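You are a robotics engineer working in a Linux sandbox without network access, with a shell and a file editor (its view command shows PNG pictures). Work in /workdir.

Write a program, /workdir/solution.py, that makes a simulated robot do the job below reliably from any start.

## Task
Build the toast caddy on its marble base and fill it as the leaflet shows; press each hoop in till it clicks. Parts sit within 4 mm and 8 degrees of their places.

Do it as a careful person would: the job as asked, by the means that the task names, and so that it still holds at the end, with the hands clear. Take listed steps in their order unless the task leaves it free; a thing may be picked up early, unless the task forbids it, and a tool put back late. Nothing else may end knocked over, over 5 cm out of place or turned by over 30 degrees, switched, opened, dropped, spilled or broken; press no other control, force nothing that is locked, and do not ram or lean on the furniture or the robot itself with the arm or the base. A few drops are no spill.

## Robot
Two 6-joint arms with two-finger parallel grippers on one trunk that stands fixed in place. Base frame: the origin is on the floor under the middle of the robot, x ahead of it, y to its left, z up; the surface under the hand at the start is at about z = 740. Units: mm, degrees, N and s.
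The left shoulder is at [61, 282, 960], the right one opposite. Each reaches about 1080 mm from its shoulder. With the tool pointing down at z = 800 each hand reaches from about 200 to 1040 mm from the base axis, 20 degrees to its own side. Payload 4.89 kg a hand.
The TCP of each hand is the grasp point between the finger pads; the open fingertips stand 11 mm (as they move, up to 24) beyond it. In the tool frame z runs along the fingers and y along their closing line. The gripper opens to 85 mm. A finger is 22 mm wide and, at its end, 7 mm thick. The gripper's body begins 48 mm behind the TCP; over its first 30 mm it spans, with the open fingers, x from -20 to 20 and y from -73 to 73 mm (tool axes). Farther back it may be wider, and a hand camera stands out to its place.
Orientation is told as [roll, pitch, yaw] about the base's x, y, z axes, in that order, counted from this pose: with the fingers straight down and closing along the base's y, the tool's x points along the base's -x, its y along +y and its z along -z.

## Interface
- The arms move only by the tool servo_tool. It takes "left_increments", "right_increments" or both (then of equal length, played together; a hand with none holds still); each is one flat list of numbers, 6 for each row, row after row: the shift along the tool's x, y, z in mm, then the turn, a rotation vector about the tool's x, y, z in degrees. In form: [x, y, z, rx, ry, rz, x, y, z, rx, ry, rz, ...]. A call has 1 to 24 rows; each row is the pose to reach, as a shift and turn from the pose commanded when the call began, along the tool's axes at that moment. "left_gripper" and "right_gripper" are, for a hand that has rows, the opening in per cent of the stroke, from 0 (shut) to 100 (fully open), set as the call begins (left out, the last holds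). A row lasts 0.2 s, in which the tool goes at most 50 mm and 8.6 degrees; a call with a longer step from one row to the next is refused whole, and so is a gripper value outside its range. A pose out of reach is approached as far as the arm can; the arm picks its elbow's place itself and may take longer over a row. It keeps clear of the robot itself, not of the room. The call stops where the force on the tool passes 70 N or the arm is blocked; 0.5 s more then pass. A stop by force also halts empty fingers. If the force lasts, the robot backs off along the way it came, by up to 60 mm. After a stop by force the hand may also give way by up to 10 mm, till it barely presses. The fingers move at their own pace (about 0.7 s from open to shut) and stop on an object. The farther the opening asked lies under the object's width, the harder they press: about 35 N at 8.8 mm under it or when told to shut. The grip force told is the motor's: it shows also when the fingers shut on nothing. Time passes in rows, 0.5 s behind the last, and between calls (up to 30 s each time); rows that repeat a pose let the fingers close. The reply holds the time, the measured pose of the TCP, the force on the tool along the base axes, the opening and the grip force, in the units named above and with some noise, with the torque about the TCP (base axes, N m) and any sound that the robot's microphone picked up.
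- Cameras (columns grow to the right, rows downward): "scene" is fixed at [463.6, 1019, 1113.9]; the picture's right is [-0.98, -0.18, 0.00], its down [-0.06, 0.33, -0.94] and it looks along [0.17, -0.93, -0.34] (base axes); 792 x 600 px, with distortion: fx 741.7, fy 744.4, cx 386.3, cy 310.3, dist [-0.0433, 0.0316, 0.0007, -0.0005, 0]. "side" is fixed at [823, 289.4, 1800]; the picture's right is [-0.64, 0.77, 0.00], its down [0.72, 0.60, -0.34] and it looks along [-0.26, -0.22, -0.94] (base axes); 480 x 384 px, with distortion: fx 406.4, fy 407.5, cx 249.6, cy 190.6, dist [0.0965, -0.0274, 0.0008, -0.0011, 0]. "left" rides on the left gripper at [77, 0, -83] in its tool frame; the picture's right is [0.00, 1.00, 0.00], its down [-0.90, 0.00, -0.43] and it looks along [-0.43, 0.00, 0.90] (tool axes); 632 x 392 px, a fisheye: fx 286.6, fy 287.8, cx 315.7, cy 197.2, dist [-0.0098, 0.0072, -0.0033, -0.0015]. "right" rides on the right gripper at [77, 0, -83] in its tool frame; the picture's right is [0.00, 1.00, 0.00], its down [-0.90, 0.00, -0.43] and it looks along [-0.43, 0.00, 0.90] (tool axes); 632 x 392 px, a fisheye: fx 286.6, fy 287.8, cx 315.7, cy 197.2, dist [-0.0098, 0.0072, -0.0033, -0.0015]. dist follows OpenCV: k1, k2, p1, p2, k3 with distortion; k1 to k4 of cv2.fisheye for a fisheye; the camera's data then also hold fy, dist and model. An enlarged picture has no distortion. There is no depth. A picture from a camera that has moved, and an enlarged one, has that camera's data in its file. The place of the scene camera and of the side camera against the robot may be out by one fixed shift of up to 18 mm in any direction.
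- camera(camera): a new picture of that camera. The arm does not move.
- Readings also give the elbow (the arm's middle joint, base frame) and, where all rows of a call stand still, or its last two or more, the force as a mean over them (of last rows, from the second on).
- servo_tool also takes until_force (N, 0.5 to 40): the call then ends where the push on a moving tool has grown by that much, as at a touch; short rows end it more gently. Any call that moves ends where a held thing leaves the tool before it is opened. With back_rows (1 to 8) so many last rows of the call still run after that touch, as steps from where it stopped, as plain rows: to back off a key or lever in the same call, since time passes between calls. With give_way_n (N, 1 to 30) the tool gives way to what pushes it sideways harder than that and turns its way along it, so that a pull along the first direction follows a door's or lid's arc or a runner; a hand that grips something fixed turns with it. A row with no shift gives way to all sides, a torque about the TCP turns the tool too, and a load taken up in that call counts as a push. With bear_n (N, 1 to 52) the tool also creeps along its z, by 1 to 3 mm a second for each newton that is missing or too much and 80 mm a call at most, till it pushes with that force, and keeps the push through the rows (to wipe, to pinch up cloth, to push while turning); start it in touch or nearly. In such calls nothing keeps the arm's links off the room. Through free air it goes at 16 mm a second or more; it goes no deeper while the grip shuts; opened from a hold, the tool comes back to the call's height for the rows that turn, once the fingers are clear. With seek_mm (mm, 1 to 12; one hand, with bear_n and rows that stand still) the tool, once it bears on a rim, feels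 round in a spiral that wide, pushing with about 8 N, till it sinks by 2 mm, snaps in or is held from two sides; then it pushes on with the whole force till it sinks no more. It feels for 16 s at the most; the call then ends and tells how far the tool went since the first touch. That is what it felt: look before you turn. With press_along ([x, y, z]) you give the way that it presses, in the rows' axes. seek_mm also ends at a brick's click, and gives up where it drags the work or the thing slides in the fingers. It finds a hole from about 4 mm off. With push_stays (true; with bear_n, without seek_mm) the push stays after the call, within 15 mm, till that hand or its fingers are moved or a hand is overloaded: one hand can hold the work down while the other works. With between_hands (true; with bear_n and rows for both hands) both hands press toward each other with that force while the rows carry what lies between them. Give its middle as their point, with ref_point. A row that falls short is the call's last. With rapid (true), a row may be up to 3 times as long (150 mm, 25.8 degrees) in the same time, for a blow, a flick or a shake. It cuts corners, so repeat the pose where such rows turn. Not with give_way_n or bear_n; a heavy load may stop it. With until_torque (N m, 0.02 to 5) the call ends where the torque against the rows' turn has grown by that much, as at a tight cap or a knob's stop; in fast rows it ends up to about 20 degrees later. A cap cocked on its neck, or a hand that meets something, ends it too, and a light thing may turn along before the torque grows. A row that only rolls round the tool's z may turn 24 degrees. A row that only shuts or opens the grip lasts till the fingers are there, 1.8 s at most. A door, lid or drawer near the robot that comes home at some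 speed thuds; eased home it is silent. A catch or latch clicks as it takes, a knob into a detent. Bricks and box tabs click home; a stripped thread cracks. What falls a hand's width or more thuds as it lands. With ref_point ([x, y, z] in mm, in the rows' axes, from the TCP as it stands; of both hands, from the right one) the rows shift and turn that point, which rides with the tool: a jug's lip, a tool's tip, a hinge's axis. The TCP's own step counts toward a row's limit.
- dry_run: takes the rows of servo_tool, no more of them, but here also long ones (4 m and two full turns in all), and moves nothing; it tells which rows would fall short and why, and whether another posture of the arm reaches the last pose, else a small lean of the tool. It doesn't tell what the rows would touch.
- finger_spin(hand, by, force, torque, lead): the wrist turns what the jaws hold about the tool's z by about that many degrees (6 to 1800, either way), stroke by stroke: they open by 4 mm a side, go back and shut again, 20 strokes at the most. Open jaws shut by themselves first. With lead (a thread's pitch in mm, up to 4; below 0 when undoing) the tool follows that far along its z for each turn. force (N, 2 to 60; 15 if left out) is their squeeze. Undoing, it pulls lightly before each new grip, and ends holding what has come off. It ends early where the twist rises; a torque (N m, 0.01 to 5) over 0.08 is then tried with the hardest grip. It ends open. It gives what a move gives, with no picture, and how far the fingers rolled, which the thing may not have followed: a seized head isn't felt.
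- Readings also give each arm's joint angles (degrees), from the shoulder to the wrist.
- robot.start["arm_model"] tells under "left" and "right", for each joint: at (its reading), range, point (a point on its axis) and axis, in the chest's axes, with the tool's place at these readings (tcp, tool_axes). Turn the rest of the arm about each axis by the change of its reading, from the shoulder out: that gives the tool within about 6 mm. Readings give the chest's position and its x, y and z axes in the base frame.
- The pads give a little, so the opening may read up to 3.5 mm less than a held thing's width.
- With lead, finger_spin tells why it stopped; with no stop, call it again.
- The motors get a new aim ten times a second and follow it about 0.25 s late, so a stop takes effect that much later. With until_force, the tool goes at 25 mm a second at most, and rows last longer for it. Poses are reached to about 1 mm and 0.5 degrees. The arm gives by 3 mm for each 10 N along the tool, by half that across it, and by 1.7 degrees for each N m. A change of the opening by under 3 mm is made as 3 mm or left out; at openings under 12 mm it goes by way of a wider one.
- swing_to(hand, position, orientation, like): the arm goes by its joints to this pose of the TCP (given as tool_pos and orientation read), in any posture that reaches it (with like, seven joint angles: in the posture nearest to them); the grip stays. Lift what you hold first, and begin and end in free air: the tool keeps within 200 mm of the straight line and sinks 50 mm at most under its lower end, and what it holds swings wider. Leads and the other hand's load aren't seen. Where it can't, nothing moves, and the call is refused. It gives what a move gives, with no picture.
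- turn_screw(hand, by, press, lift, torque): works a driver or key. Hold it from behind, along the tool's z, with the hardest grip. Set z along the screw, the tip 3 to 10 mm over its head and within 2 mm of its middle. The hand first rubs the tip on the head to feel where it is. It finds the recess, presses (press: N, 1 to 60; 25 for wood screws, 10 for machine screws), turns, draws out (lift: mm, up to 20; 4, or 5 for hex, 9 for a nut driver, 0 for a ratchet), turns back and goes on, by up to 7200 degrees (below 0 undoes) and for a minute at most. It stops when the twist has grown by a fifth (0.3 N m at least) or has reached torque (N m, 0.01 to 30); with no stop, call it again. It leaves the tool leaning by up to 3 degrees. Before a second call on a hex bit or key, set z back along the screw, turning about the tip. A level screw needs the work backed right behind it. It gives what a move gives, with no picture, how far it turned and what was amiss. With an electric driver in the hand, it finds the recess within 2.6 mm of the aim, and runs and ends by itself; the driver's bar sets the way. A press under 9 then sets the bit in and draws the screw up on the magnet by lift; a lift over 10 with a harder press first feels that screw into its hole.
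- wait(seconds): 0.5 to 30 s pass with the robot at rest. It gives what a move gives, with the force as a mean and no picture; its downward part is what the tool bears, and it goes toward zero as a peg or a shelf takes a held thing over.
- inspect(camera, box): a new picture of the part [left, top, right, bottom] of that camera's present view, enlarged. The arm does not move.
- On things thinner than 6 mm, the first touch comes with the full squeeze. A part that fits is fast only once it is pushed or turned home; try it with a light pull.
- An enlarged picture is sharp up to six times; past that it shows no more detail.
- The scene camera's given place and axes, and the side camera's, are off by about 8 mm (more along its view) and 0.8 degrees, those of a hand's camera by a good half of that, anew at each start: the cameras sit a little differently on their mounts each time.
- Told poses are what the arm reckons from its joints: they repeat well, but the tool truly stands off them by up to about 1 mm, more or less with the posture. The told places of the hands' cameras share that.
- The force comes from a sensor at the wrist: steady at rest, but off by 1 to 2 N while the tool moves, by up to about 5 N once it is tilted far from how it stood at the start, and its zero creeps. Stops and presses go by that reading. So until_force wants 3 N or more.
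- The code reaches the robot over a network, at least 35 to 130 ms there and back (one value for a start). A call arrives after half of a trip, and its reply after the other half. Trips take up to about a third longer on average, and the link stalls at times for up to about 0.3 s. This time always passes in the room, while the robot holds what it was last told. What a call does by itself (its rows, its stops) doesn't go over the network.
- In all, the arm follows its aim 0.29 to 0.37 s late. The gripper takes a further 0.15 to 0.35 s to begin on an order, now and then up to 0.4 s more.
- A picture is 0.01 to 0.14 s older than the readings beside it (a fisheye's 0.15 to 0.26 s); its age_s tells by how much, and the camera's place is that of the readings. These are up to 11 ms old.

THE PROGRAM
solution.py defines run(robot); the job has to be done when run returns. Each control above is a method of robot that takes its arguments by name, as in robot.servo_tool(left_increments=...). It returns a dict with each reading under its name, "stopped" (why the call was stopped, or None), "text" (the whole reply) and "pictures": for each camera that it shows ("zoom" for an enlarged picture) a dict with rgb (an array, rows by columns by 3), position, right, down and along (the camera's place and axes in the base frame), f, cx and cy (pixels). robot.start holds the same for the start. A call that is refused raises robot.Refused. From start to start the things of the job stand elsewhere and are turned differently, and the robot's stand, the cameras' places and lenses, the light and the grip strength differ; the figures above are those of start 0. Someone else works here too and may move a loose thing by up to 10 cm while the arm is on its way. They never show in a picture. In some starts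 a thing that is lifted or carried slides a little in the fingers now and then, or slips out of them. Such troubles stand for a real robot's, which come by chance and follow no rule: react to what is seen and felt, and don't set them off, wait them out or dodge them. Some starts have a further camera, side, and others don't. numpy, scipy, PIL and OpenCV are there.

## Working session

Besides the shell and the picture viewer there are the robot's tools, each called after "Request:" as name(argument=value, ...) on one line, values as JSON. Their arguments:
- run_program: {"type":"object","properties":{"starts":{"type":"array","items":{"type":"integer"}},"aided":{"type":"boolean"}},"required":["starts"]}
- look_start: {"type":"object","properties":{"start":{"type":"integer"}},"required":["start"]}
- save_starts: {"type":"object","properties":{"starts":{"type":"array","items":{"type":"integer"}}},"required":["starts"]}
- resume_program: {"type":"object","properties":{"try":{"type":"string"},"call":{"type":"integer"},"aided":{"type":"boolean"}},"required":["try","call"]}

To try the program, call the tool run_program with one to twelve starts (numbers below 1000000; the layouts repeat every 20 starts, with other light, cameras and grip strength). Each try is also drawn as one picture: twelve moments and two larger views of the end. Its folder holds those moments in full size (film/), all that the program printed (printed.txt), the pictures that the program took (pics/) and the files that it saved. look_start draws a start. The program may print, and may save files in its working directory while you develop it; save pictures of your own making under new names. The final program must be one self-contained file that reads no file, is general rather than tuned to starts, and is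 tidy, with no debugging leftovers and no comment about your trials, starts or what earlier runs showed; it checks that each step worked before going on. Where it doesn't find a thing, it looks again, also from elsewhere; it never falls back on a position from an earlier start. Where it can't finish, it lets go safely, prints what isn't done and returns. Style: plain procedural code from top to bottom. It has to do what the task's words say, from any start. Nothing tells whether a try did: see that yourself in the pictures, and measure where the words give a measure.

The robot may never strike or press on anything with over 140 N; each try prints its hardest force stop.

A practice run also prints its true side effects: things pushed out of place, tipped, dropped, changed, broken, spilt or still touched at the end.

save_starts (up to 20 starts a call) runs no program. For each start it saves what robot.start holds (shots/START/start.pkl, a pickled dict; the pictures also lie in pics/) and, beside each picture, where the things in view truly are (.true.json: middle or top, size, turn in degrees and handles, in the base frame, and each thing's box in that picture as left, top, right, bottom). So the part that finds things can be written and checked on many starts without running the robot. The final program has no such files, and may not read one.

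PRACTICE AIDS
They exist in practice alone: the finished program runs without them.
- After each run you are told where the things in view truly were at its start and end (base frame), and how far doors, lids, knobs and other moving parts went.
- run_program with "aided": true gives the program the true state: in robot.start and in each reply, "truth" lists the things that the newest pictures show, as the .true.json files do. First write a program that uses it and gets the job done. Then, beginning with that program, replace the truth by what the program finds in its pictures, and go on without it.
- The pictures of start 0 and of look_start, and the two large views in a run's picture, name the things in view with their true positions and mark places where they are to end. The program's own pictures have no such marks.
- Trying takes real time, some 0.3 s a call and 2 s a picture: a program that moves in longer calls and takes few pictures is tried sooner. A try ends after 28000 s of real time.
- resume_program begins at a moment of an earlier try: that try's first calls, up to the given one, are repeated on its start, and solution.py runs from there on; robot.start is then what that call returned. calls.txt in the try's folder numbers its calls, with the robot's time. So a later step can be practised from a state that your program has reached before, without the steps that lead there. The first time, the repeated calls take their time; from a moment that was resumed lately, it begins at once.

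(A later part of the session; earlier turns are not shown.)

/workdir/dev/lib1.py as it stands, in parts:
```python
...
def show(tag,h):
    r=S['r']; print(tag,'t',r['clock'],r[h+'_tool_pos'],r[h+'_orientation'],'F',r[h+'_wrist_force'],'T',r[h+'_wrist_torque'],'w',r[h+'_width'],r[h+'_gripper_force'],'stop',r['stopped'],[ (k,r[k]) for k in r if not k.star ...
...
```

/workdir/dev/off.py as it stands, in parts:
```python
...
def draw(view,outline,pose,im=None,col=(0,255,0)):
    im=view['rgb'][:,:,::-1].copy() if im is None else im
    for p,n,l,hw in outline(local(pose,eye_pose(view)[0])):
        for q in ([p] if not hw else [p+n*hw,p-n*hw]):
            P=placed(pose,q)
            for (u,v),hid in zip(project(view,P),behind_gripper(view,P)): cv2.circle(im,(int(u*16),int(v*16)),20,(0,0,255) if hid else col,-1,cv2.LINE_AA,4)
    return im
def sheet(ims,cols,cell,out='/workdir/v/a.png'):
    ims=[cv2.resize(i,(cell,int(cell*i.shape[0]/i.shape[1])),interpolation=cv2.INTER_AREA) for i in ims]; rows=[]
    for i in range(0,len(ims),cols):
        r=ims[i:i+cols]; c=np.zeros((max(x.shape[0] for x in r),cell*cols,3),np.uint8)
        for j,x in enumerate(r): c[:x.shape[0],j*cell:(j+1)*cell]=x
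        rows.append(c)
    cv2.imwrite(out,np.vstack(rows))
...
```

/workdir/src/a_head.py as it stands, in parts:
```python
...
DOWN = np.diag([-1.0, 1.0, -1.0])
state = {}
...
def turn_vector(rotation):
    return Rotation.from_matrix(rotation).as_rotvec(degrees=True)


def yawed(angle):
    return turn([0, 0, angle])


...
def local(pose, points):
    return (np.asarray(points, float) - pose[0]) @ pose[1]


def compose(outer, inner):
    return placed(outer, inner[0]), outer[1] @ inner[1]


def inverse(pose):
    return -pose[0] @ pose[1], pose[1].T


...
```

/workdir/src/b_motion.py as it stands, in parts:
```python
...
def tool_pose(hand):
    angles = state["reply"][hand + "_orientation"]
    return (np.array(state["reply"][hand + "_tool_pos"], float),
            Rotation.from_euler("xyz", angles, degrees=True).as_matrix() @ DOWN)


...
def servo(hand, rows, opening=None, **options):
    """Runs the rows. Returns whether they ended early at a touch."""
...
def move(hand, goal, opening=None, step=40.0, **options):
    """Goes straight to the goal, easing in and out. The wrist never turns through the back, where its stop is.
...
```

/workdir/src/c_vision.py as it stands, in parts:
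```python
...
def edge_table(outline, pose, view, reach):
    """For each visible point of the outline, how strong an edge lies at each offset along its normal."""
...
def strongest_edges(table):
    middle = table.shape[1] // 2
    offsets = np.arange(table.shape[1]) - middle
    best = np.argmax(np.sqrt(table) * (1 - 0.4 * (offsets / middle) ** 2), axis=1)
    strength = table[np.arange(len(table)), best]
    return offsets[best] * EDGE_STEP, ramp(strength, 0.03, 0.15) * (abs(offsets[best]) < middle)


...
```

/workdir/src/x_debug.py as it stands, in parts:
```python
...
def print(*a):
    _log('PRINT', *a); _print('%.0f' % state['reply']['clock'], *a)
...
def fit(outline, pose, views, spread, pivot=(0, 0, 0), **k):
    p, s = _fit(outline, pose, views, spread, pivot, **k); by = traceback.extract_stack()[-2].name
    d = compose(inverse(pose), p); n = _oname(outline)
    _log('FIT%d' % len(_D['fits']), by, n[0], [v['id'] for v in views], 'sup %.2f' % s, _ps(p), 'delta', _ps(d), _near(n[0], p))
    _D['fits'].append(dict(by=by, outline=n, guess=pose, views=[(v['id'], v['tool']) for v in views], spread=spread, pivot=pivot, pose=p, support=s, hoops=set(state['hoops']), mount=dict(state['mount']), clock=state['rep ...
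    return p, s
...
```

```bash
cd /workdir && sed -n 1,75p runs/008_start3/log.txt | cut -c1-215
```

```text
   0.0 #0 > calibrate_camera ['right']
   5.2 #1   servo left 11 {} [480.0, 499.9, 1039.7] [0.0, 0.0, 0.0] F [0.7, -0.1, -0.1] w 85.2 0.0  
   5.2 #1 > find_base ['right']
   7.9 #2   servo right 10 {'right_gripper': 100.0} [564.0, 32.5, 907.6] [-0.1, 10.3, -0.1] F [0.4, 0.1, -0.6] w 85.2 0.1  
   7.9 #3 FIT0 find_base base_outline [2] sup 1.00 [565.0, 29.5, 766.6] [-0.1, -0.0, -0.6] delta [-3.0, -2.5, 4.6] [-0.1, -0.0, -0.6] ERR [-3.0, 3.5, 4.6] true yaw 0.0 tilt 0
  10.8 #4   servo right 10 {'right_gripper': 100.0} [534.9, -6.6, 901.3] [0.2, -6.5, 49.4] F [0.4, 0.1, -0.4] w 85.2 0.0  
  14.8 #6   servo right 16 {'right_gripper': 100.0} [568.3, 27.5, 908.1] [0.1, 13.3, -40.5] F [0.5, -0.3, 0.5] w 85.2 0.1  
  14.8 #7 FIT1 calibrate base_outline [2] sup 1.00 [565.0, 29.5, 766.6] [-0.1, -0.0, -0.6] delta [0.0, -0.0, 4.6] [-0.1, -0.0, 0.0] ERR [-3.0, 3.5, 4.6] true yaw 0.0 tilt 0
  14.8 #7 FIT2 calibrate base_outline [3] sup 1.00 [561.5, 24.3, 765.3] [-0.3, 0.0, -0.5] delta [-3.4, -5.3, 3.3] [-0.3, 0.0, 0.2] ERR [-6.5, -1.7, 3.3] true yaw 0.0 tilt 0
  14.8 #7 FIT3 calibrate base_outline [4] sup 0.99 [568.5, 30.2, 766.7] [0.1, -0.5, -0.6] delta [3.5, 0.7, 4.7] [0.1, -0.5, 0.0] ERR [0.6, 4.2, 4.7] true yaw 0.0 tilt 0
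  14.8 #7 > calibrate_camera ['left']
  18.9 #8   servo right 16 {} [479.2, -499.9, 1041.1] [0.1, 0.1, 0.0] F [-0.2, 0.9, -0.7] w 85.2 0.1  
  18.9 #8 > find_base ['left']
  22.7 #9   servo left 15 {'left_gripper': 100.0} [565.2, 24.2, 908.1] [0.0, 10.6, -0.5] F [-0.3, 0.3, 0.1] w 85.2 0.0  
  22.7 #10 FIT4 find_base base_outline [5] sup 1.00 [570.1, 28.5, 757.4] [-0.3, -0.1, -0.6] delta [2.0, 3.8, -4.6] [-0.3, -0.1, 0.0] ERR [2.1, 2.4, -4.6] true yaw 0.0 tilt 0
  25.6 #11   servo left 10 {'left_gripper': 100.0} [541.1, 63.8, 900.9] [0.1, -6.8, -50.8] F [-0.1, -0.3, 0.1] w 85.2 0.0  
  29.6 #13   servo left 16 {'left_gripper': 100.0} [573.4, 31.4, 908.1] [0.1, 13.5, 39.3] F [-0.9, 1.1, -0.5] w 85.2 0.1  
  29.6 #14 FIT5 calibrate base_outline [5] sup 1.00 [570.1, 28.5, 757.3] [-0.3, -0.2, -0.6] delta [-0.0, 0.0, -4.7] [-0.3, -0.2, 0.0] ERR [2.1, 2.4, -4.7] true yaw 0.0 tilt 0
  29.6 #14 FIT6 calibrate base_outline [6] sup 1.00 [572.8, 25.7, 758.1] [-0.2, -0.0, -0.7] delta [2.7, -2.8, -3.9] [-0.2, -0.0, -0.1] ERR [4.8, -0.4, -3.9] true yaw 0.0 tilt 0
  29.6 #14 FIT7 calibrate base_outline [7] sup 1.00 [567.8, 29.0, 757.6] [-0.2, -0.3, -0.6] delta [-2.3, 0.5, -4.4] [-0.2, -0.3, 0.0] ERR [-0.1, 3.0, -4.4] true yaw 0.0 tilt 0
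  29.6 #14 > install ['hoop 1']
  29.6 #14 > fetch ['hoop 1']
  32.4 #15   servo left 9 {'left_gripper': 100.0} [498.7, 219.6, 1049.8] [0.0, -0.1, 0.3] F [0.0, -0.7, 0.1] w 85.2 0.1  
  35.2 #17   servo left 7 {'left_gripper': 100.0} [476.2, 319.9, 955.3] [-0.1, -4.7, 30.1] F [0.2, -0.4, 0.3] w 85.2 0.1  
  35.2 #18 FIT8 hoop_in_stand stand_outline [9] sup 0.90 [530.2, 344.7, 763.9] [0.0, -0.0, 0.3] delta [2.2, -2.3, 0.0] [0.0, -0.0, 0.3] 
  35.2 #18 FIT9 hoop_in_stand hoop_outline [9] sup 0.85 [530.8, 245.0, 749.9] [-0.7, 0.0, 0.4] delta [0.1, 0.3, -0.0] [-0.7, 0.0, 0.1] ERR [0.8, 0.4, 0.1] true yaw 0.0 tilt 0
  35.2 #18 > pick ['left', 'hoop 1']
  37.4 #19   servo left 7 {'left_gripper': 37.6} [530.3, 246.6, 895.1] [-0.5, -0.1, 0.2] F [-0.4, 0.1, 0.4] w 31.9 0.0  
  41.4 #20   servo left 16 {'until_force': 5.0} [530.7, 246.2, 825.6] [-0.8, 0.3, 0.2] F [0.1, -0.5, 0.4] w 31.9 0.0  
  41.4 #21 FIT10 pick hoop_outline [10] sup 0.86 [530.7, 245.9, 749.9] [-0.1, 0.0, 0.3] delta [-0.1, 0.9, -0.0] [0.6, -0.0, -0.0] ERR [0.7, 1.0, 0.1] true yaw 0.0 tilt 0
  42.8 #22   servo left 3 {} [530.8, 246.2, 825.6] [-0.8, 0.3, 0.2] F [0.3, -0.3, 0.9] w 31.9 0.2  
  44.2 #23   servo left 3 {} [530.9, 246.9, 824.9] [-0.5, -0.1, 0.8] F [0.2, -0.2, 0.3] w 31.9 0.0  
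  45.5 #24   servo left 3 {} [530.9, 246.8, 824.9] [-0.5, -0.1, 0.2] F [0.3, 0.0, 0.2] w 31.9 0.1  
  47.1 #25   servo left 1 {'left_gripper': 0.0} [530.9, 246.8, 824.8] [-0.5, -0.1, 0.2] F [0.0, -0.6, 0.0] w 4.7 38.2  
  49.6 #26   servo left 9 {'until_force': 12} [530.8, 246.9, 858.3] [-0.5, -0.1, 0.2] F [0.1, -0.6, -0.3] w 4.7 38.3  
  49.6 #26 > put_in ['left', 'hoop 1']
  53.0 #27   servo right 13 {'right_gripper': 100.0} [489.9, -107.5, 917.5] [-0.2, -34.2, 61.5] F [-1.1, 0.2, -1.0] w 85.2 0.1  
  54.7 #28   servo left 5 {} [530.7, 246.9, 923.1] [-0.8, 0.1, 0.2] F [0.1, 0.0, -0.7] w 4.7 38.0  
  56.9 #29   servo left 7 {} [569.5, 75.2, 923.3] [-0.6, -0.5, -0.7] F [0.0, 0.5, -0.4] w 4.7 38.3  
  56.9 #30 FIT11 refit_base base_outline [11] sup 0.96 [568.9, 26.0, 761.9] [-0.0, -0.0, -0.6] delta [0.1, 0.1, 0.0] [-0.0, -0.0, 0.1] ERR [0.9, -0.0, -0.1] true yaw 0.0 tilt 0
  58.3 #31   servo left 3 {} [570.0, 74.3, 923.1] [-0.2, -0.1, -0.7] F [-0.4, 0.6, 0.1] w 4.7 38.2  
  59.7 #32   servo left 3 {} [569.1, 74.6, 923.8] [-0.5, 0.2, -0.7] F [0.1, -0.2, -0.2] w 4.7 38.3  
  61.0 #33   servo left 3 {} [569.1, 74.5, 923.7] [-0.2, -0.2, -0.7] F [0.1, -0.2, -0.3] w 4.7 38.6  
  61.0 #33 > line_up ['left', 'hoop 1', 23.0]
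  65.4 #34   servo left 18 {'until_force': 5.0} [570.0, 74.1, 843.7] [-0.6, -0.4, -0.7] F [0.2, -0.3, 0.4] w 4.7 38.3  
  65.4 #36 FIT12 registered base_outline [13] sup 0.93 [568.2, 25.0, 761.8] [-0.1, 0.0, -0.6] delta [-0.6, -1.0, -0.1] [-0.1, 0.0, -0.0] ERR [0.2, -1.0, -0.2] true yaw 0.0 tilt 0
  65.4 #36 FIT13 measure_in_hand hoop_outline [12, 13] sup 0.81 [570.9, 72.6, 769.3] [-1.6, -0.4, -1.0] delta [0.7, -0.7, 0.6] [-1.4, -0.1, -0.4] ERR [0.6, 0.6, 0.5] true yaw -1.0 tilt 2
  67.0 #37   servo left 3 {} [569.2, 73.2, 842.8] [0.8, 0.0, -0.7] F [0.3, -0.1, 0.2] w 4.7 38.0  
  68.3 #38   servo left 3 {} [569.3, 73.0, 843.8] [1.2, 0.3, -0.2] F [0.6, 0.1, 0.3] w 4.7 37.8  
  69.7 #39   servo left 3 {} [568.9, 74.1, 843.1] [0.8, 0.0, -0.2] F [0.0, -0.3, -0.2] w 4.7 38.4  
  71.8 #40   servo left 8 {'until_force': 5.0} [569.1, 73.4, 820.9] [0.9, 0.1, -0.2] F [0.5, 0.5, -1.2] w 4.7 38.2 ose now lies on the row's line, as far along as the tool got snap
  73.1 #41   servo left 1 {'left_gripper': 16.5} [569.1, 73.6, 822.1] [0.9, 0.1, -0.2] F [-0.1, -0.3, 0.7] w 13.9 0.0  
  74.7 #42   servo left 4 {} [569.4, 73.3, 871.4] [0.9, 0.1, -0.2] F [-0.3, 0.0, -0.1] w 13.9 0.0  
  74.7 #42 > check_seat ['left', 'hoop 1']
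  74.7 #44 FIT14 registered base_outline [15] sup 0.93 [568.1, 25.0, 761.7] [-0.1, 0.0, -0.6] delta [-0.8, -1.0, -0.2] [-0.1, 0.0, 0.0] ERR [0.1, -1.0, -0.3] true yaw 0.0 tilt 0
  74.7 #44 FIT15 check_seat hoop_outline [14, 15] sup 0.99 [569.7, 75.0, 744.7] [0.9, 0.5, 0.0] delta [0.3, 1.0, -1.2] [0.9, 0.5, 0.6] ERR [1.0, 0.5, -1.1] true yaw 0.0 tilt 0
  74.7 #44 > install ['hoop 2']
  74.7 #44 > fetch ['hoop 2']
  78.2 #45   servo right 13 {} [479.4, -500.3, 1040.1] [0.1, -0.2, 0.0] F [-0.1, 0.0, -0.6] w 85.2 0.0  
  80.8 #46   servo left 9 {'left_gripper': 100.0} [478.0, 317.3, 955.3] [-0.1, -4.7, 30.2] F [0.1, -0.5, 0.4] w 85.2 0.0  
  80.8 #47 FIT16 hoop_in_stand stand_outline [16] sup 0.96 [531.0, 344.5, 763.9] [0.0, -0.0, -0.2] delta [0.8, -0.2, 0.0] [0.0, -0.0, -0.5] 
  80.8 #47 FIT17 hoop_in_stand hoop_outline [16] sup 0.08 [530.8, 244.4, 749.7] [-5.4, 0.2, 0.1] delta [0.1, -0.1, -0.2] [-5.4, 0.2, 0.3] ERR [0.9, -47.4, -0.3] true yaw 0.0 tilt 0
  80.8 #47 FIT18 hoop_in_stand hoop_outline [16] sup 0.87 [530.5, 294.9, 749.9] [-0.2, 0.0, -0.8] delta [-0.4, 0.4, -0.0] [-0.2, 0.0, -0.6] ERR [0.5, 0.1, 0.1] true yaw 0.0 tilt 0
  80.8 #47 > pick ['left', 'hoop 2']
  83.1 #48   servo left 7 {'left_gripper': 37.6} [530.6, 295.6, 895.3] [-0.3, 0.0, -0.8] F [-0.2, 0.3, 0.3] w 31.6 0.0  
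  87.0 #49   servo left 16 {'until_force': 5.0} [530.6, 295.3, 824.8] [-0.3, 0.0, -0.7] F [-0.1, -0.1, 0.9] w 31.6 0.0  
  87.0 #50 FIT19 pick hoop_outline [17] sup 0.91 [530.5, 295.7, 749.8] [-0.1, 0.0, 0.1] delta [-0.0, 0.8, -0.0] [0.2, 0.0, 0.9] ERR [0.5, 0.7, 0.0] true yaw 0.0 tilt 0
  88.5 #51   servo left 3 {} [529.9, 296.2, 825.7] [-0.3, 0.0, -0.7] F [0.0, -0.3, 0.8] w 31.6 0.1  
  89.8 #52   servo left 3 {} [530.8, 296.1, 825.7] [-0.3, 0.0, -0.7] F [0.2, -0.2, 0.0] w 31.6 0.1  
  91.3 #53   servo left 1 {'left_gripper': 0.0} [530.9, 296.0, 825.7] [0.2, 0.3, -0.6] F [-0.3, 0.1, 0.3] w 4.7 38.2  
  93.9 #54   servo left 9 {'until_force': 12} [530.9, 295.8, 856.7] [0.1, 0.3, -0.7] F [-0.2, -0.1, -0.4] w 4.7 38.1  
  93.9 #54 > put_in ['left', 'hoop 2']
  97.3 #55   servo right 13 {'right_gripper': 100.0} [490.1, -107.8, 917.7] [0.0, -34.2, 61.5] F [0.0, 0.6, -1.2] w 85.2 0.1  
  99.0 #56   servo left 5 {} [530.8, 296.1, 924.1] [0.1, 0.3, -0.7] F [0.1, 0.0, -0.2] w 4.7 37.9  
 101.5 #57   servo left 9 {} [568.2, 50.3, 923.6] [-0.3, -0.1, -1.7] F [-0.1, 0.8, -0.2] w 4.7 38.8  
```

```bash
cd /workdir && grep -n "install \['butter" runs/008_start3/log.txt; sed -n '/install \[.butter/,$p' runs/008_start3/log.txt | grep -v servo | cut -c1-215 | head -50
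```

```text
215: 268.7 #164 > install ['butter pot']
 268.7 #164 > install ['butter pot']
 268.7 #164 > fetch ['butter pot']
 276.4 #168 > examine_pot ['left', 'butter pot']
 282.8 #172 FIT58 examine_pot pot_outline [45, 46] sup 1.00 [640.7, 257.8, 772.4] [-0.2, -0.4, -0.0] delta [-0.4, -0.4, 0.9] [-1.9, 2.9, -0.1] ERR [0.7, -0.2, 0.4] true yaw 98.0 tilt 0
 285.6 #174 > pick ['left', 'butter pot']
 292.7 #178 FIT59 pick pot_outline [48] sup 1.00 [641.2, 259.2, 771.9] [-0.1, -1.3, 0.0] delta [0.5, 1.4, -0.5] [0.1, -0.9, 0.0] ERR [1.2, 1.2, -0.1] true yaw 98.0 tilt 0
 298.9 #181 > put_in ['left', 'butter pot']
 304.6 #184 FIT60 refit_base base_outline [49] sup 0.91 [567.8, 25.8, 761.9] [-0.0, -0.0, -0.6] delta [-0.4, 0.1, -0.0] [-0.0, 0.0, -0.0] ERR [-0.2, 0.8, -0.1] true yaw -1.0 tilt 0
 307.4 #186 > line_up ['left', 'butter pot', 23.0]
 312.4 #188 FIT61 measure_in_hand pot_outline [50] sup 0.81 [569.3, 108.0, 790.6] [0.1, 2.1, -90.7] delta [0.7, 0.6, -0.4] [-0.1, 2.1, 0.0] ERR [0.3, -2.0, -0.4] true yaw 7.0 tilt 1
 322.1 #194 > check_seat ['left', 'butter pot']
 322.1 #195 FIT62 check_seat pot_outline [51] sup 0.75 [568.5, 107.6, 766.1] [-1.1, -4.7, -90.6] delta [1.2, -0.2, -1.8] [-1.1, -4.7, 0.0] ERR [0.5, -2.4, -1.9] true yaw 8.0 tilt 0
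 322.1 #195 > install ['jam pot']
 322.1 #195 > fetch ['jam pot']
 325.9 #197 > examine_pot ['left', 'jam pot']
 332.4 #201 FIT63 examine_pot pot_outline [53, 54] sup 0.86 [675.5, 173.1, 766.3] [16.3, -1.6, -0.1] delta [0.0, -0.1, -0.1] [-0.3, 1.3, -0.0] ERR [0.5, 0.1, -0.7] true yaw -171.0 tilt 16
 335.1 #203 > pick ['left', 'jam pot']
 342.4 #207 FIT64 pick pot_outline [56] sup 0.92 [675.7, 174.7, 766.2] [16.7, -2.1, -0.4] delta [0.2, 1.4, -0.6] [0.4, -0.6, -0.0] ERR [0.7, 1.7, -0.8] true yaw -171.0 tilt 16
 351.1 #212 > put_in ['left', 'jam pot']
 356.8 #215 FIT65 refit_base base_outline [57] sup 0.74 [567.9, 25.6, 761.9] [-0.0, -0.0, -0.8] delta [0.1, -0.2, 0.0] [-0.0, 0.0, -0.2] ERR [-0.1, -0.4, -0.1] true yaw -1.0 tilt 0
 356.8 #215 > line_up ['left', 'jam pot', 23.0]
 361.7 #217 FIT66 measure_in_hand pot_outline [58] sup 0.56 [566.3, -55.9, 790.5] [-0.3, -0.7, 89.1] delta [1.3, 0.5, -0.9] [0.1, -0.6, 0.0] ERR [-0.7, 2.1, -1.5] true yaw -82.0 tilt 2
 367.5 #221 PRINT jam pot: the pot does not go in
 367.5 #221 > recover []
 369.6 #222 > install ['jam pot']
 369.6 #222 > put_in ['left', 'jam pot']
 371.0 #224 FIT67 refit_base base_outline [59] sup 0.75 [567.6, 25.3, 761.9] [-0.0, -0.0, -0.7] delta [-0.3, -0.3, 0.0] [-0.0, -0.0, 0.1] ERR [-0.4, -0.7, -0.1] true yaw -1.0 tilt 0
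 373.8 #226 > line_up ['left', 'jam pot', 23.0]
 378.5 #228 FIT68 measure_in_hand pot_outline [60] sup 0.52 [567.1, -57.4, 790.8] [-0.5, 0.3, 89.6] delta [0.3, 0.0, -0.4] [-0.4, 0.3, 0.0] ERR [0.1, 1.6, -2.2] true yaw -81.0 tilt 3
 384.3 #232 PRINT jam pot: the pot does not go in
 384.3 #232 > recover []
 386.5 #233 > install ['jam pot']
 386.5 #233 > put_in ['left', 'jam pot']
 387.8 #235 FIT69 refit_base base_outline [61] sup 0.74 [568.0, 30.5, 761.9] [-0.0, -0.0, -0.8] delta [0.3, 5.2, 0.0] [-0.0, -0.0, -0.1] ERR [-0.0, 5.5, -0.1] true yaw -1.0 tilt 0
 392.0 #238 > line_up ['left', 'jam pot', 23.0]
 396.7 #240 FIT70 measure_in_hand pot_outline [62] sup 0.57 [566.4, -52.1, 790.5] [-0.2, 1.2, 89.2] delta [0.5, 0.2, -0.8] [-0.4, 1.0, 0.0] ERR [-0.6, 2.9, -2.5] true yaw -82.0 tilt 3
 402.6 #244 PRINT jam pot: the pot does not go in
 402.6 #244 > recover []
 404.7 #245 > install ['jam pot']
 404.7 #245 > put_in ['left', 'jam pot']
 406.0 #247 FIT71 refit_base base_outline [63] sup 0.81 [567.9, 25.9, 761.9] [-0.0, -0.0, -0.8] delta [-0.0, -4.7, 0.0] [-0.0, 0.0, -0.0] ERR [-0.1, -0.1, -0.1] true yaw -1.0 tilt 0
 410.2 #250 > line_up ['left', 'jam pot', 23.0]
 414.9 #252 FIT72 measure_in_hand pot_outline [64] sup 0.54 [566.7, -57.1, 790.3] [-0.0, 0.1, 89.2] delta [0.1, 0.0, -0.1] [-0.1, 0.1, -0.0] ERR [-0.3, 2.9, -2.7] true yaw -82.0 tilt 2
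 418.1 #254 PRINT jam pot: the pot does not go in
 418.1 #254 > recover []
 420.0 #255 PRINT not done: jam pot
 420.0 #255 END
```

```bash
cd /workdir && cat >> dev/off.py <<'EOF'
def load(run):
    run=sorted(glob.glob(f'/workdir/runs/{run}*'))[-1]
    L=pickle.load(open(run+'/log.pkl','rb')); state.clear(); state.update(L['state']); state.update(hoops=set(),held={},pots={}); return L
def getview(L,i,tool=None):
    q=dict(L['views'][i]); q['rgb']=cv2.imdecode(q['jpg'],1); q['image']=cv2.GaussianBlur(q['rgb']*state['balance'][q['hand']],(0,0),.7)
    if tool is not None: q['tool']=tool
    return q
def getfit(L,k):
    f=L['fits'][k]; state['hoops']=f['hoops']; state['mount']=f['mount']; n,kw=f['outline']
    o=partial(globals()[n],**{a:(globals()[b] if isinstance(b,str) else b) for a,b in kw.items()})
    return f,o,[getview(L,i,t) for i,t in f['views']]
def label(im,t): cv2.putText(im,str(t),(4,22),0,.7,(0,255,255),2); return im
EOF
cat > dev/show.py <<'EOF'
exec(open('/workdir/dev/off.py').read())
# show.py run cols cell f12 v3 ...
L=load(sys.argv[1]); ims=[]
for a in sys.argv[4:]:
    if a[0]=='v': ims.append(label(getview(L,int(a[1:]))['rgb'][:,:,::-1].copy(),a))
    else:
        f,o,V=getfit(L,int(a[1:]))
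        for v in V: ims.append(label(draw(v,o,f['pose']),'%s v%d %.2f'%(a,v['id'],f['support'])))
sheet(ims,int(sys.argv[2]),int(sys.argv[3]))
EOF
python3 dev/show.py 008 4 480 f59 f61 f62 f69 f63 v55 f64 f66 v47 f13
```

```text
(no output)
```

View /workdir/v/a.png

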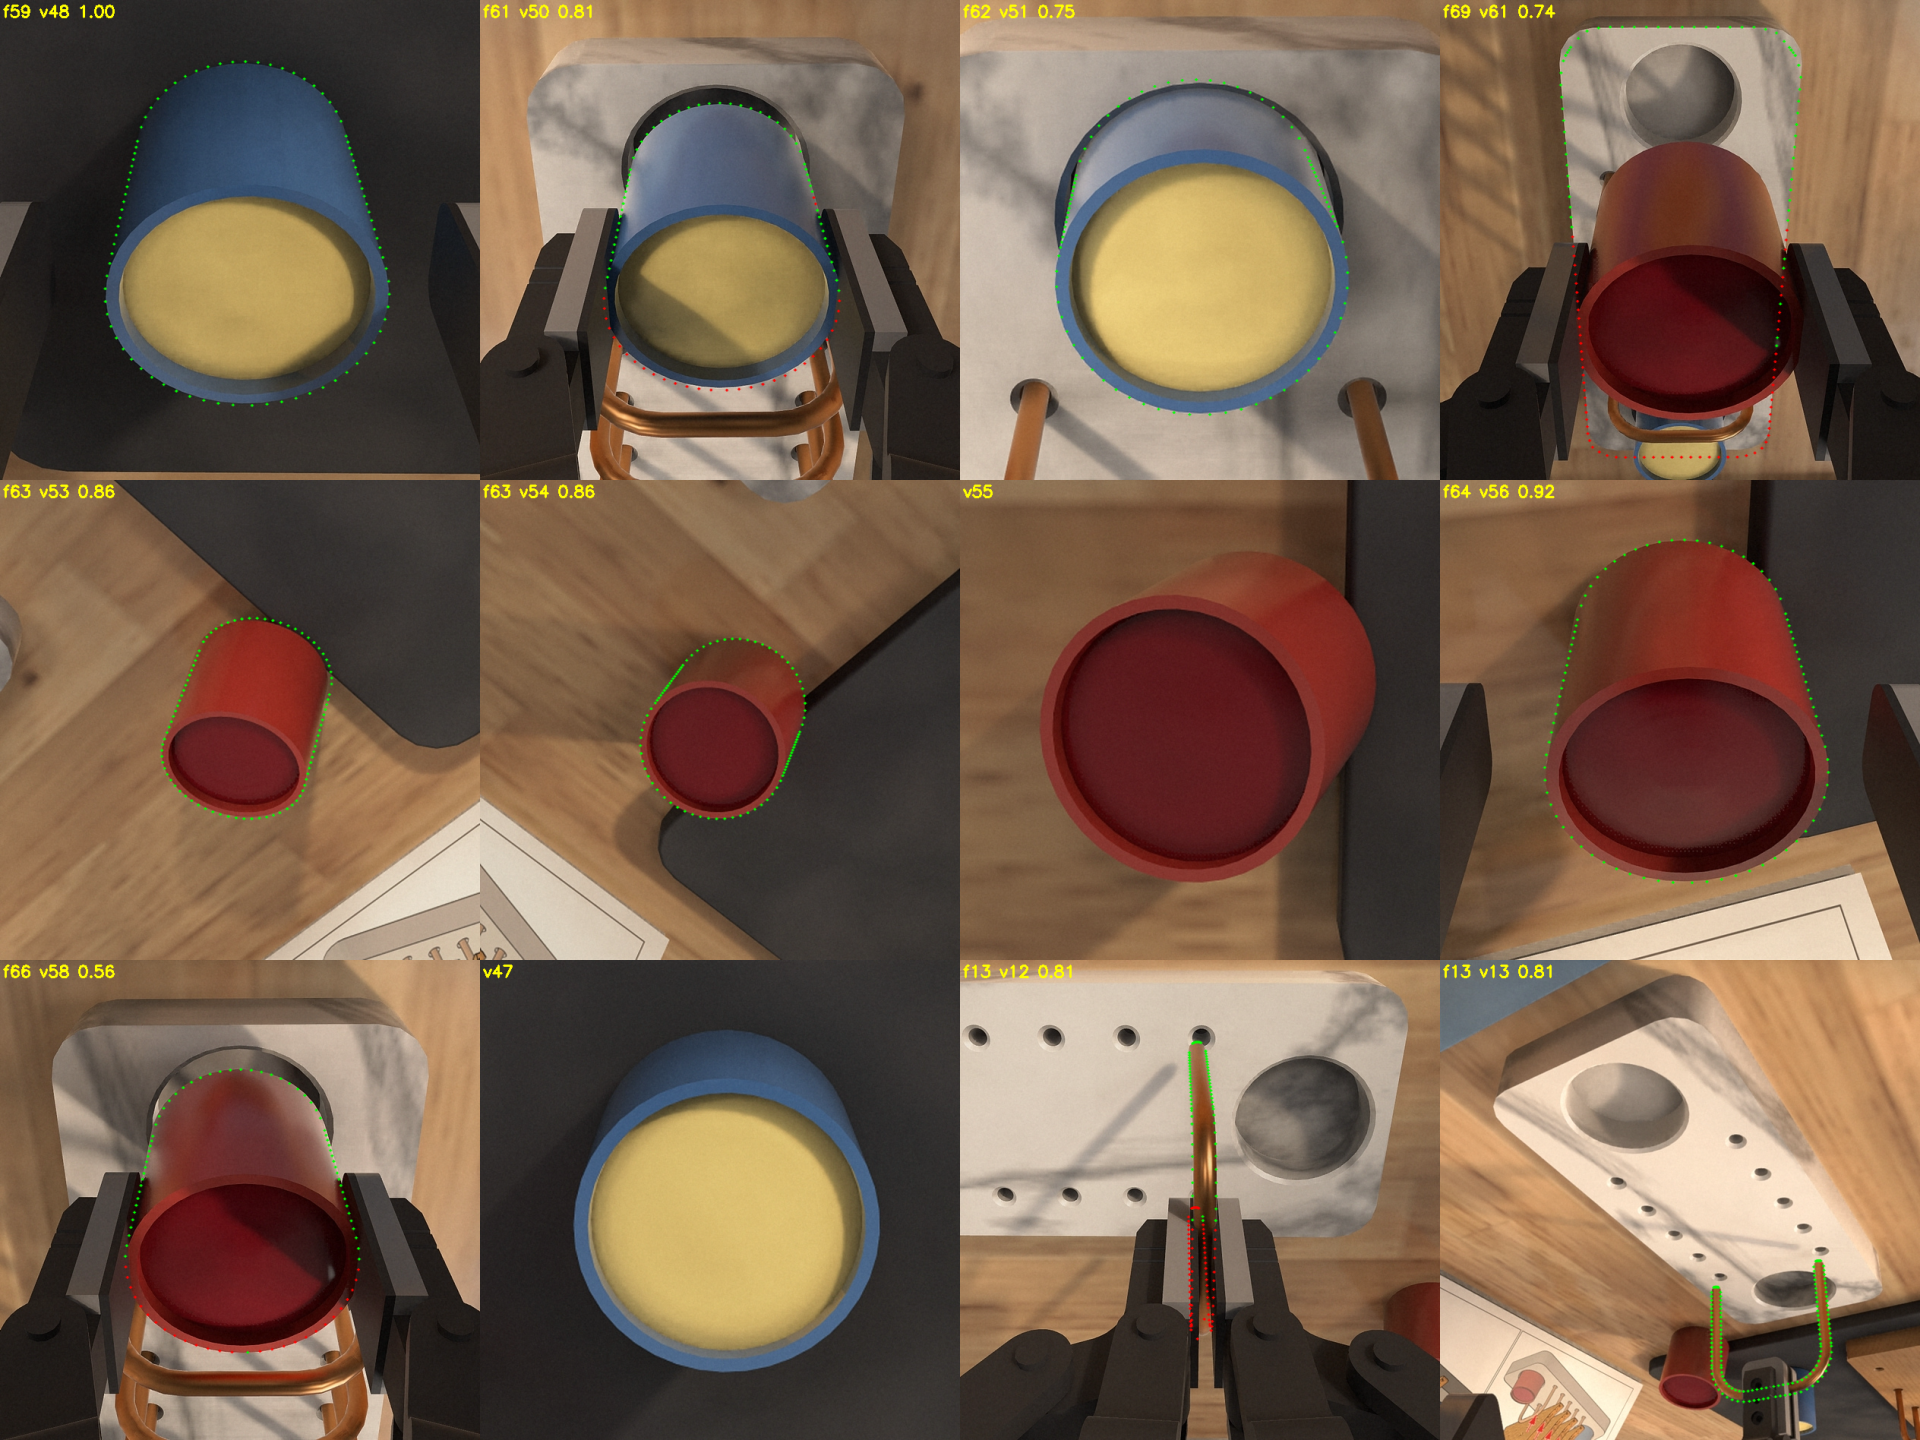

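```bash
cd /workdir && cat > dev/e4.py <<'EOF'
def run(robot):
    state.update(robot=robot, reply=dict(robot.start), table=740., held={}, clicked=False)
    h='left'; move(h,(np.array([560,200,950.]),yawed(30)@DOWN)); rng=np.random.default_rng(1); out=[]
    for i in range(90):
        d=np.zeros(6); mode=i%3
        d[:3]=rng.choice([0,.2,.4,.6,.8,1.2,2,4],3)*rng.choice([-1,1],3)
        if i>=45: d[3:]=rng.choice([0,.1,.2,.3,.5,.8,1.5],3)*rng.choice([-1,1],3)
        rows=[[d],[d/2,d,d],[d+[3,3,-3,0,0,0],d,d]][mode]
        a=tool_pose(h); servo(h,rows); s,r=compose(inverse(a),tool_pose(h)); out.append((mode,d,np.append(s,turn_vector(r))))
    import pickle; pickle.dump(out,open('m.pkl','wb'))
EOF
cat src/a_head.py src/b_motion.py dev/e4.py > solution.py
```

```text
(no output)
```

Request:
run_program(starts=[3], aided=true)

```text
start 3: the program ran to its end; ended at 112 s after 91 calls; force stops 0; side effects: none; picture: runs/009_start3/film.png
truly, at the start (base frame, mm): marble caddy base middle [568.0, 26.0, 751.0], turned 0.0 degrees; red jam pot middle [675.0, 174.0, 767.0], turned -171.0 degrees; blue butter pot middle [640.0, 258.0, 772.0], turned 98.0 degrees; toast triangle middle [575.0, -156.0, 788.0], turned 0.0 degrees; toast triangle middle [575.0, -222.0, 788.0], turned 0.0 degrees; toast triangle middle [575.0, -288.0, 788.0], turned 0.0 degrees; toast triangle middle [575.0, -354.0, 788.0], turned 0.0 degrees; copper hoop middle [530.0, 445.0, 783.0], turned 0.0 degrees; copper hoop middle [530.0, 395.0, 783.0], turned 0.0 degrees; copper hoop middle [530.0, 345.0, 783.0], turned 0.0 degrees; copper hoop middle [530.0, 295.0, 783.0], turned 0.0 degrees; copper hoop middle [530.0, 245.0, 783.0], turned 0.0 degrees; black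 parts board middle [590.0, 345.0, 752.0], turned -90.0 degrees; blue cooling board middle [594.0, -255.0, 759.0], turned -90.0 degrees; leaflet middle [860.0, 24.0, 873.0], turned -90.0 degrees; napkin middle [576.0, -520.0, 763.0], its own corners [[583.0, -535.0, 741.0], [639.0, -601.0, 745.0], [652.0, -529.0, 771.0], [457.0, -433.0, 743.0]], 23% lying open
truly, at the end (base frame, mm): marble caddy base middle [568.0, 26.0, 751.0], turned 0.0 degrees; red jam pot middle [675.0, 174.0, 767.0], turned -171.0 degrees; blue butter pot middle [640.0, 258.0, 772.0], turned 98.0 degrees; toast triangle middle [575.0, -156.0, 788.0], turned 0.0 degrees; toast triangle middle [575.0, -222.0, 788.0], turned 0.0 degrees; toast triangle middle [575.0, -288.0, 788.0], turned 0.0 degrees; toast triangle middle [575.0, -354.0, 788.0], turned 0.0 degrees; copper hoop middle [530.0, 445.0, 783.0], turned 0.0 degrees; copper hoop middle [530.0, 395.0, 783.0], turned 0.0 degrees; copper hoop middle [530.0, 345.0, 783.0], turned 0.0 degrees; copper hoop middle [530.0, 295.0, 783.0], turned 0.0 degrees; copper hoop middle [530.0, 245.0, 783.0], turned 0.0 degrees; black parts board middle [590.0, 345.0, 752.0], turned -90.0 degrees; blue cooling board middle [594.0, -255.0, 759.0], turned -90.0 degrees; leaflet middle [860.0, 24.0, 873.0], turned -90.0 degrees; napkin middle [576.0, -520.0, 763.0], its own corners [[583.0, -535.0, 741.0], [639.0, -601.0, 745.0], [652.0, -529.0, 771.0], [457.0, -433.0, 743.0]], 23% lying open
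```

```bash
cd /workdir && python3 - <<'EOF'
import pickle,numpy as np
from scipy.spatial.transform import Rotation as R
np.set_printoptions(suppress=True,linewidth=170,precision=2)
o=pickle.load(open('runs/009_start3/m.pkl','rb'))
Rt=R.from_euler('z',30,degrees=True).as_matrix()@np.diag([-1,1,-1])
for m,d,a in o[:21]+o[45:60]: print(m,d,a.round(2),'base',(Rt@d[:3]).round(1),(Rt@a[:3]).round(1))
for m in range(3):
    E=np.array([a-d for k,d,a in o if k==m]); print(m,E[:15].std(0),E[15:].std(0))
EOF
```

```text
0 [ 0.6 -0.8 -2.   0.   0.   0. ] [ 0.58 -0.82 -1.9   0.    0.    0.  ] base [-0.1 -1.   2. ] [-0.1 -1.   1.9]
1 [-2.   4.  -0.2  0.   0.   0. ] [-1.66  3.89  0.1   0.    0.    0.  ] base [-0.3  4.5  0.2] [-0.5  4.2 -0.1]
2 [-0.4  2.   0.4  0.   0.   0. ] [-0.91  1.78  0.1   0.    0.    0.  ] base [-0.7  1.9 -0.4] [-0.1  2.  -0.1]
0 [0. 0. 2. 0. 0. 0.] [-0.05  0.09  2.4   0.    0.    0.  ] base [ 0.  0. -2.] [-0.   0.1 -2.4]
1 [ 2.  -0.4 -0.6  0.   0.   0. ] [ 2.03 -0.33 -1.4   0.    0.    0.  ] base [-1.5 -1.3  0.6] [-1.6 -1.3  1.4]
2 [-0.  -0.6 -4.   0.   0.   0. ] [ 0.12 -0.62 -3.5   0.    0.    0.  ] base [ 0.3 -0.5  4. ] [ 0.2 -0.6  3.5]
0 [-4.  -0.2  0.8  0.   0.   0. ] [-4.09 -0.51  1.01  0.    0.    0.  ] base [ 3.6  1.8 -0.8] [ 3.8  1.6 -1. ]
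1 [-0.  -0.4  0.6  0.   0.   0. ] [ 0.05 -0.09 -0.    0.    0.    0.  ] base [ 0.2 -0.3 -0.6] [ 0.  -0.1  0. ]
2 [ 1.2 -4.   0.   0.   0.   0. ] [ 1.41 -3.46  0.6   0.    0.    0.  ] base [ 1.  -4.1  0. ] [ 0.5 -3.7 -0.6]
0 [-4.  -0.4  1.2  0.   0.   0. ] [-4.31 -0.52  0.91  0.    0.    0.  ] base [ 3.7  1.7 -1.2] [ 4.   1.7 -0.9]
1 [-0.6 -0.8  0.4  0.   0.   0. ] [-0.79 -1.03 -0.2   0.    0.    0.  ] base [ 0.9 -0.4 -0.4] [ 1.2 -0.5  0.2]
2 [0.6 2.  0.4 0.  0.  0. ] [0.93 1.8  1.   0.   0.   0.  ] base [-1.5  1.4 -0.4] [-1.7  1.1 -1. ]
0 [ 0.6  0.  -1.2  0.   0.   0. ] [ 0.41 -0.11 -0.9   0.    0.    0.  ] base [-0.5 -0.3  1.2] [-0.3 -0.3  0.9]
1 [0.4 0.  0.6 0.  0.  0. ] [ 0.73 -0.27  0.3   0.    0.    0.  ] base [-0.3 -0.2 -0.6] [-0.5 -0.6 -0.3]
2 [-0.2 -0.8  2.   0.   0.   0. ] [-0.24 -0.37  2.1   0.    0.    0.  ] base [ 0.6 -0.6 -2. ] [ 0.4 -0.2 -2.1]
0 [0.8 0.8 1.2 0.  0.  0. ] [0.86 0.72 1.1  0.   0.   0.  ] base [-1.1  0.3 -1.2] [-1.1  0.2 -1.1]
1 [ 0.  -0.2  0.8  0.   0.   0. ] [ 0.14 -0.04  0.9   0.    0.    0.  ] base [ 0.1 -0.2 -0.8] [-0.1 -0.1 -0.9]
2 [-2.  2.  2.  0.  0.  0.] [-1.76  1.87  1.5   0.    0.    0.  ] base [ 0.7  2.7 -2. ] [ 0.6  2.5 -1.5]
0 [-0.4 -0.2  0.6  0.   0.   0. ] [-1.49  0.18  1.1   0.    0.    0.  ] base [ 0.4  0.  -0.6] [ 1.2  0.9 -1.1]
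1 [ 1.2 -2.  -2.   0.   0.   0. ] [ 1.73 -2.   -1.6   0.    0.    0.  ] base [-0.  -2.3  2. ] [-0.5 -2.6  1.6]
2 [-0.8  0.4  4.   0.   0.   0. ] [-0.64  0.32  3.8   0.    0.    0.  ] base [ 0.5  0.7 -4. ] [ 0.4  0.6 -3.8]
0 [ 1.2 -2.   1.2  1.5  0.5 -0.2] [ 0.84 -2.06  0.9   1.6   0.39 -0.51] base [-0.  -2.3 -1.2] [ 0.3 -2.2 -0.9]
1 [-0.  -0.6 -0.8  1.5  0.3 -0.1] [-0.13  0.01 -0.8   1.4   0.4  -0.02] base [ 0.3 -0.5  0.8] [0.1 0.1 0.8]
2 [ 4.   2.  -2.  -0.   1.5 -0.3] [ 4.49  0.78 -1.99  0.1   1.4  -0.07] base [-4.5 -0.3  2. ] [-4.3 -1.6  2. ]
0 [-1.2  2.   2.  -0.5  0.1 -1.5] [-1.9   2.42  2.2  -0.33  0.52 -1.63] base [ 0.   2.3 -2. ] [ 0.4  3.  -2.2]
1 [-0.   2.   0.8  0.   0.5  0.8] [ 0.17  1.96  1.12 -0.14  0.04  0.9 ] base [-1.   1.7 -0.8] [-1.1  1.6 -1.1]
2 [-0.8  0.4  0.2  1.5  0.1  0. ] [-0.15  0.26 -0.02  1.3   0.3  -0.02] base [ 0.5  0.7 -0.2] [0.  0.3 0. ]
0 [ 2.   0.4 -2.   0.2 -0.2 -0.5] [ 1.31  1.16 -2.22  0.03 -0.03 -0.5 ] base [-1.9 -0.7  2. ] [-1.7  0.3  2.2]
1 [ 0.2  0.6 -0.8 -0.3  0.8 -1.5] [ 0.52  0.5  -0.61  0.18  0.5  -1.44] base [-0.5  0.4  0.8] [-0.7  0.2  0.6]
2 [-0.6  4.  -0.6 -0.3 -1.5  0.2] [-0.75  3.73 -0.91 -0.5  -1.4   0.09] base [-1.5  3.8  0.6] [-1.2  3.6  0.9]
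0 [ 0.2  0.8  0.2  0.2 -0.2 -1.5] [ 0.23  1.29  0.73  0.07 -0.1  -1.7 ] base [-0.6  0.6 -0.2] [-0.8  1.  -0.7]
1 [-0.2  0.6 -0.6 -0.8 -0.   0.2] [ 0.01  0.51 -1.23 -0.82  0.02  0.4 ] base [-0.1  0.6  0.6] [-0.3  0.4  1.2]
2 [ 0.2  0.6  1.2  0.2 -1.5  0.1] [ 0.09  0.04  1.4   0.5  -1.6   0.08] base [-0.5  0.4 -1.2] [-0.1 -0.  -1.4]
0 [ 0.4  0.4 -0.4  0.3 -0.   1.5] [ 0.    0.    0.   -0.02  0.08  1.5 ] base [-0.5  0.1  0.4] [0. 0. 0.]
1 [ 0.8  2.   0.  -0.3 -0.   1.5] [ 1.04  2.82  0.05 -0.01  0.08  1.4 ] base [-1.7  1.3  0. ] [-2.3  1.9 -0.1]
2 [-0.6 -0.8  0.8  0.8  0.1 -0.5] [ 0.01 -1.16  0.17  0.51 -0.03 -0.5 ] base [ 0.9 -0.4 -0.8] [ 0.6 -1.  -0.2]
0 [0.34 0.25 0.27 0.   0.   0.  ] [0.36 0.36 0.36 0.13 0.16 0.22]
1 [0.29 0.28 0.4  0.   0.   0.  ] [0.39 0.45 0.33 0.17 0.2  0.26]
2 [0.26 0.26 0.41 0.   0.   0.  ] [0.41 0.49 0.27 0.23 0.13 0.16]
```

```bash
cd /workdir && grep -E "check_seat hoop|measure_in_hand hoop|snap|until_force': 5.0\} .*82[0-9]\.[0-9]\] .*w 4" runs/008_start3/log.txt | cut -c1-200 | sed 's/ose now lies on the row.s line, as far along as the tool got/STOP/'
cat > dev/t6.py <<'EOF'
exec(open('/workdir/dev/off.py').read())
L=load('008')
def resid(groups,pose,V,reach=2.5):
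    o=[];P=[]
    for v in V:
        p,n,t=edge_table(groups,pose,v,reach); a,w=strongest_edges(t); o.append(a[w>.7]); P.append(local(pose,p)[w>.7])
    return np.concatenate(o),np.vstack(P)
ks=[k for k,f in enumerate(L['fits']) if f['by']=='measure_in_hand' and 'hoop' in f['outline'][0]]
for H in (65,65.5,66,66.5,67):
  row=[]
  for B in (15,16,17,18,19,20):
    HOOP_HEIGHT,HOOP_BEND=H,B; e=[]
    for k in ks:
        f,o,V=getfit(L,k); p,s=fit(o,f['pose'],V,(.7,.7,.7,.7,.7,.7)); a,_=resid(o,p,V,1.5); e.append(np.mean(np.minimum(abs(a),.8)))
    row.append(np.mean(e))
  print(H,np.round(row,3))
HOOP_HEIGHT,HOOP_BEND=66.5,18
EOF
python3 dev/t6.py
```

```text
  65.4 #36 FIT13 measure_in_hand hoop_outline [12, 13] sup 0.81 [570.9, 72.6, 769.3] [-1.6, -0.4, -1.0] delta [0.7, -0.7, 0.6] [-1.4, -0.1, -0.4] ERR [0.6, 0.6, 0.5] true yaw -1.0 tilt 2
  71.8 #40   servo left 8 {'until_force': 5.0} [569.1, 73.4, 820.9] [0.9, 0.1, -0.2] F [0.5, 0.5, -1.2] w 4.7 38.2 STOP snap
  74.7 #44 FIT15 check_seat hoop_outline [14, 15] sup 0.99 [569.7, 75.0, 744.7] [0.9, 0.5, 0.0] delta [0.3, 1.0, -1.2] [0.9, 0.5, 0.6] ERR [1.0, 0.5, -1.1] true yaw 0.0 tilt 0
 110.1 #64 FIT22 measure_in_hand hoop_outline [19, 20] sup 0.79 [568.5, 49.4, 770.1] [-1.3, -0.3, -1.5] delta [0.7, -0.6, 0.6] [-1.2, -0.2, -1.1] ERR [0.4, 0.1, 0.2] true yaw -1.0 tilt 1
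 116.5 #68   servo left 8 {'until_force': 5.0} [568.6, 49.0, 823.1] [0.8, 0.2, 0.0] F [0.3, 0.0, 1.3] w 4.7 38.3 STOP 
 119.9 #71   servo left 2 {} [569.0, 49.5, 821.7] [0.8, 0.2, -0.1] F [-0.3, 1.2, 11.4] w 4.7 37.8  snap
 123.4 #75 FIT24 check_seat hoop_outline [21, 22] sup 0.90 [569.3, 51.3, 745.5] [0.8, 0.2, 0.0] delta [0.7, 1.5, -0.4] [0.8, 0.2, 0.5] ERR [1.5, 0.8, -0.3] true yaw 0.0 tilt 0
 162.3 #97 FIT32 measure_in_hand hoop_outline [26, 27] sup 0.83 [570.1, 26.2, 769.5] [-0.8, -0.2, -1.3] delta [0.9, 0.3, 0.9] [-1.0, 0.0, -0.7] ERR [1.1, 0.7, 0.7] true yaw -1.0 tilt 1
 168.7 #101   servo left 8 {'until_force': 5.0} [567.4, 25.7, 821.4] [0.1, -0.2, 0.1] F [1.5, -0.3, -2.2] w 4.7 37.9 STOP snap
 172.3 #105 FIT34 check_seat hoop_outline [28, 29] sup 0.97 [569.1, 26.7, 745.7] [0.5, 0.2, 0.1] delta [0.4, 0.9, -0.2] [0.5, 0.2, 0.7] ERR [1.2, 0.3, -0.1] true yaw 0.0 tilt 0
 209.8 #126 FIT43 measure_in_hand hoop_outline [33, 34] sup 0.86 [570.6, 1.7, 768.5] [-1.0, -0.2, -0.8] delta [1.6, 0.1, 0.5] [-0.8, -0.1, -0.3] ERR [1.4, 0.3, -0.3] true yaw 0.0 tilt 1
 216.2 #130   servo left 8 {'until_force': 5.0} [567.0, 1.7, 821.7] [0.3, 0.0, -0.3] F [1.9, 0.4, -1.3] w 4.7 38.3 STOP snap
 219.8 #134 FIT45 check_seat hoop_outline [35, 36] sup 0.98 [569.2, 2.9, 745.6] [0.7, -0.1, -0.3] delta [0.6, 1.2, -0.3] [0.7, -0.1, 0.1] ERR [2.1, 0.5, -0.2] true yaw 0.0 tilt 0
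 255.4 #153 FIT55 measure_in_hand hoop_outline [40, 41] sup 0.88 [568.5, -23.2, 769.1] [-1.1, 0.0, -0.6] delta [0.7, -0.5, 0.3] [-0.9, 0.2, -0.1] ERR [1.5, 0.5, 0.3] true yaw 0.0 tilt 1
 261.8 #157   servo left 8 {'until_force': 5.0} [566.2, -22.8, 822.4] [0.5, -0.2, -0.2] F [0.2, 0.3, 1.4] w 4.7 38.4 STOP 
 265.2 #160   servo left 2 {} [566.8, -22.5, 821.0] [0.4, -0.3, -0.2] F [0.3, 1.3, 11.4] w 4.7 38.3  snap
 268.7 #164 FIT57 check_seat hoop_outline [42, 43] sup 0.89 [568.4, -21.7, 745.2] [0.2, 0.1, -0.4] delta [0.7, 0.6, -0.7] [0.2, 0.1, 0.2] ERR [1.5, 1.2, -0.6] true yaw 0.0 tilt 0
65 [0.135 0.136 0.14  0.135 0.132 0.139]
65.5 [0.147 0.137 0.134 0.14  0.13  0.136]
66 [0.164 0.154 0.151 0.152 0.137 0.131]
66.5 [0.18  0.163 0.157 0.157 0.148 0.141]
67 [0.19  0.181 0.167 0.154 0.152 0.147]
```

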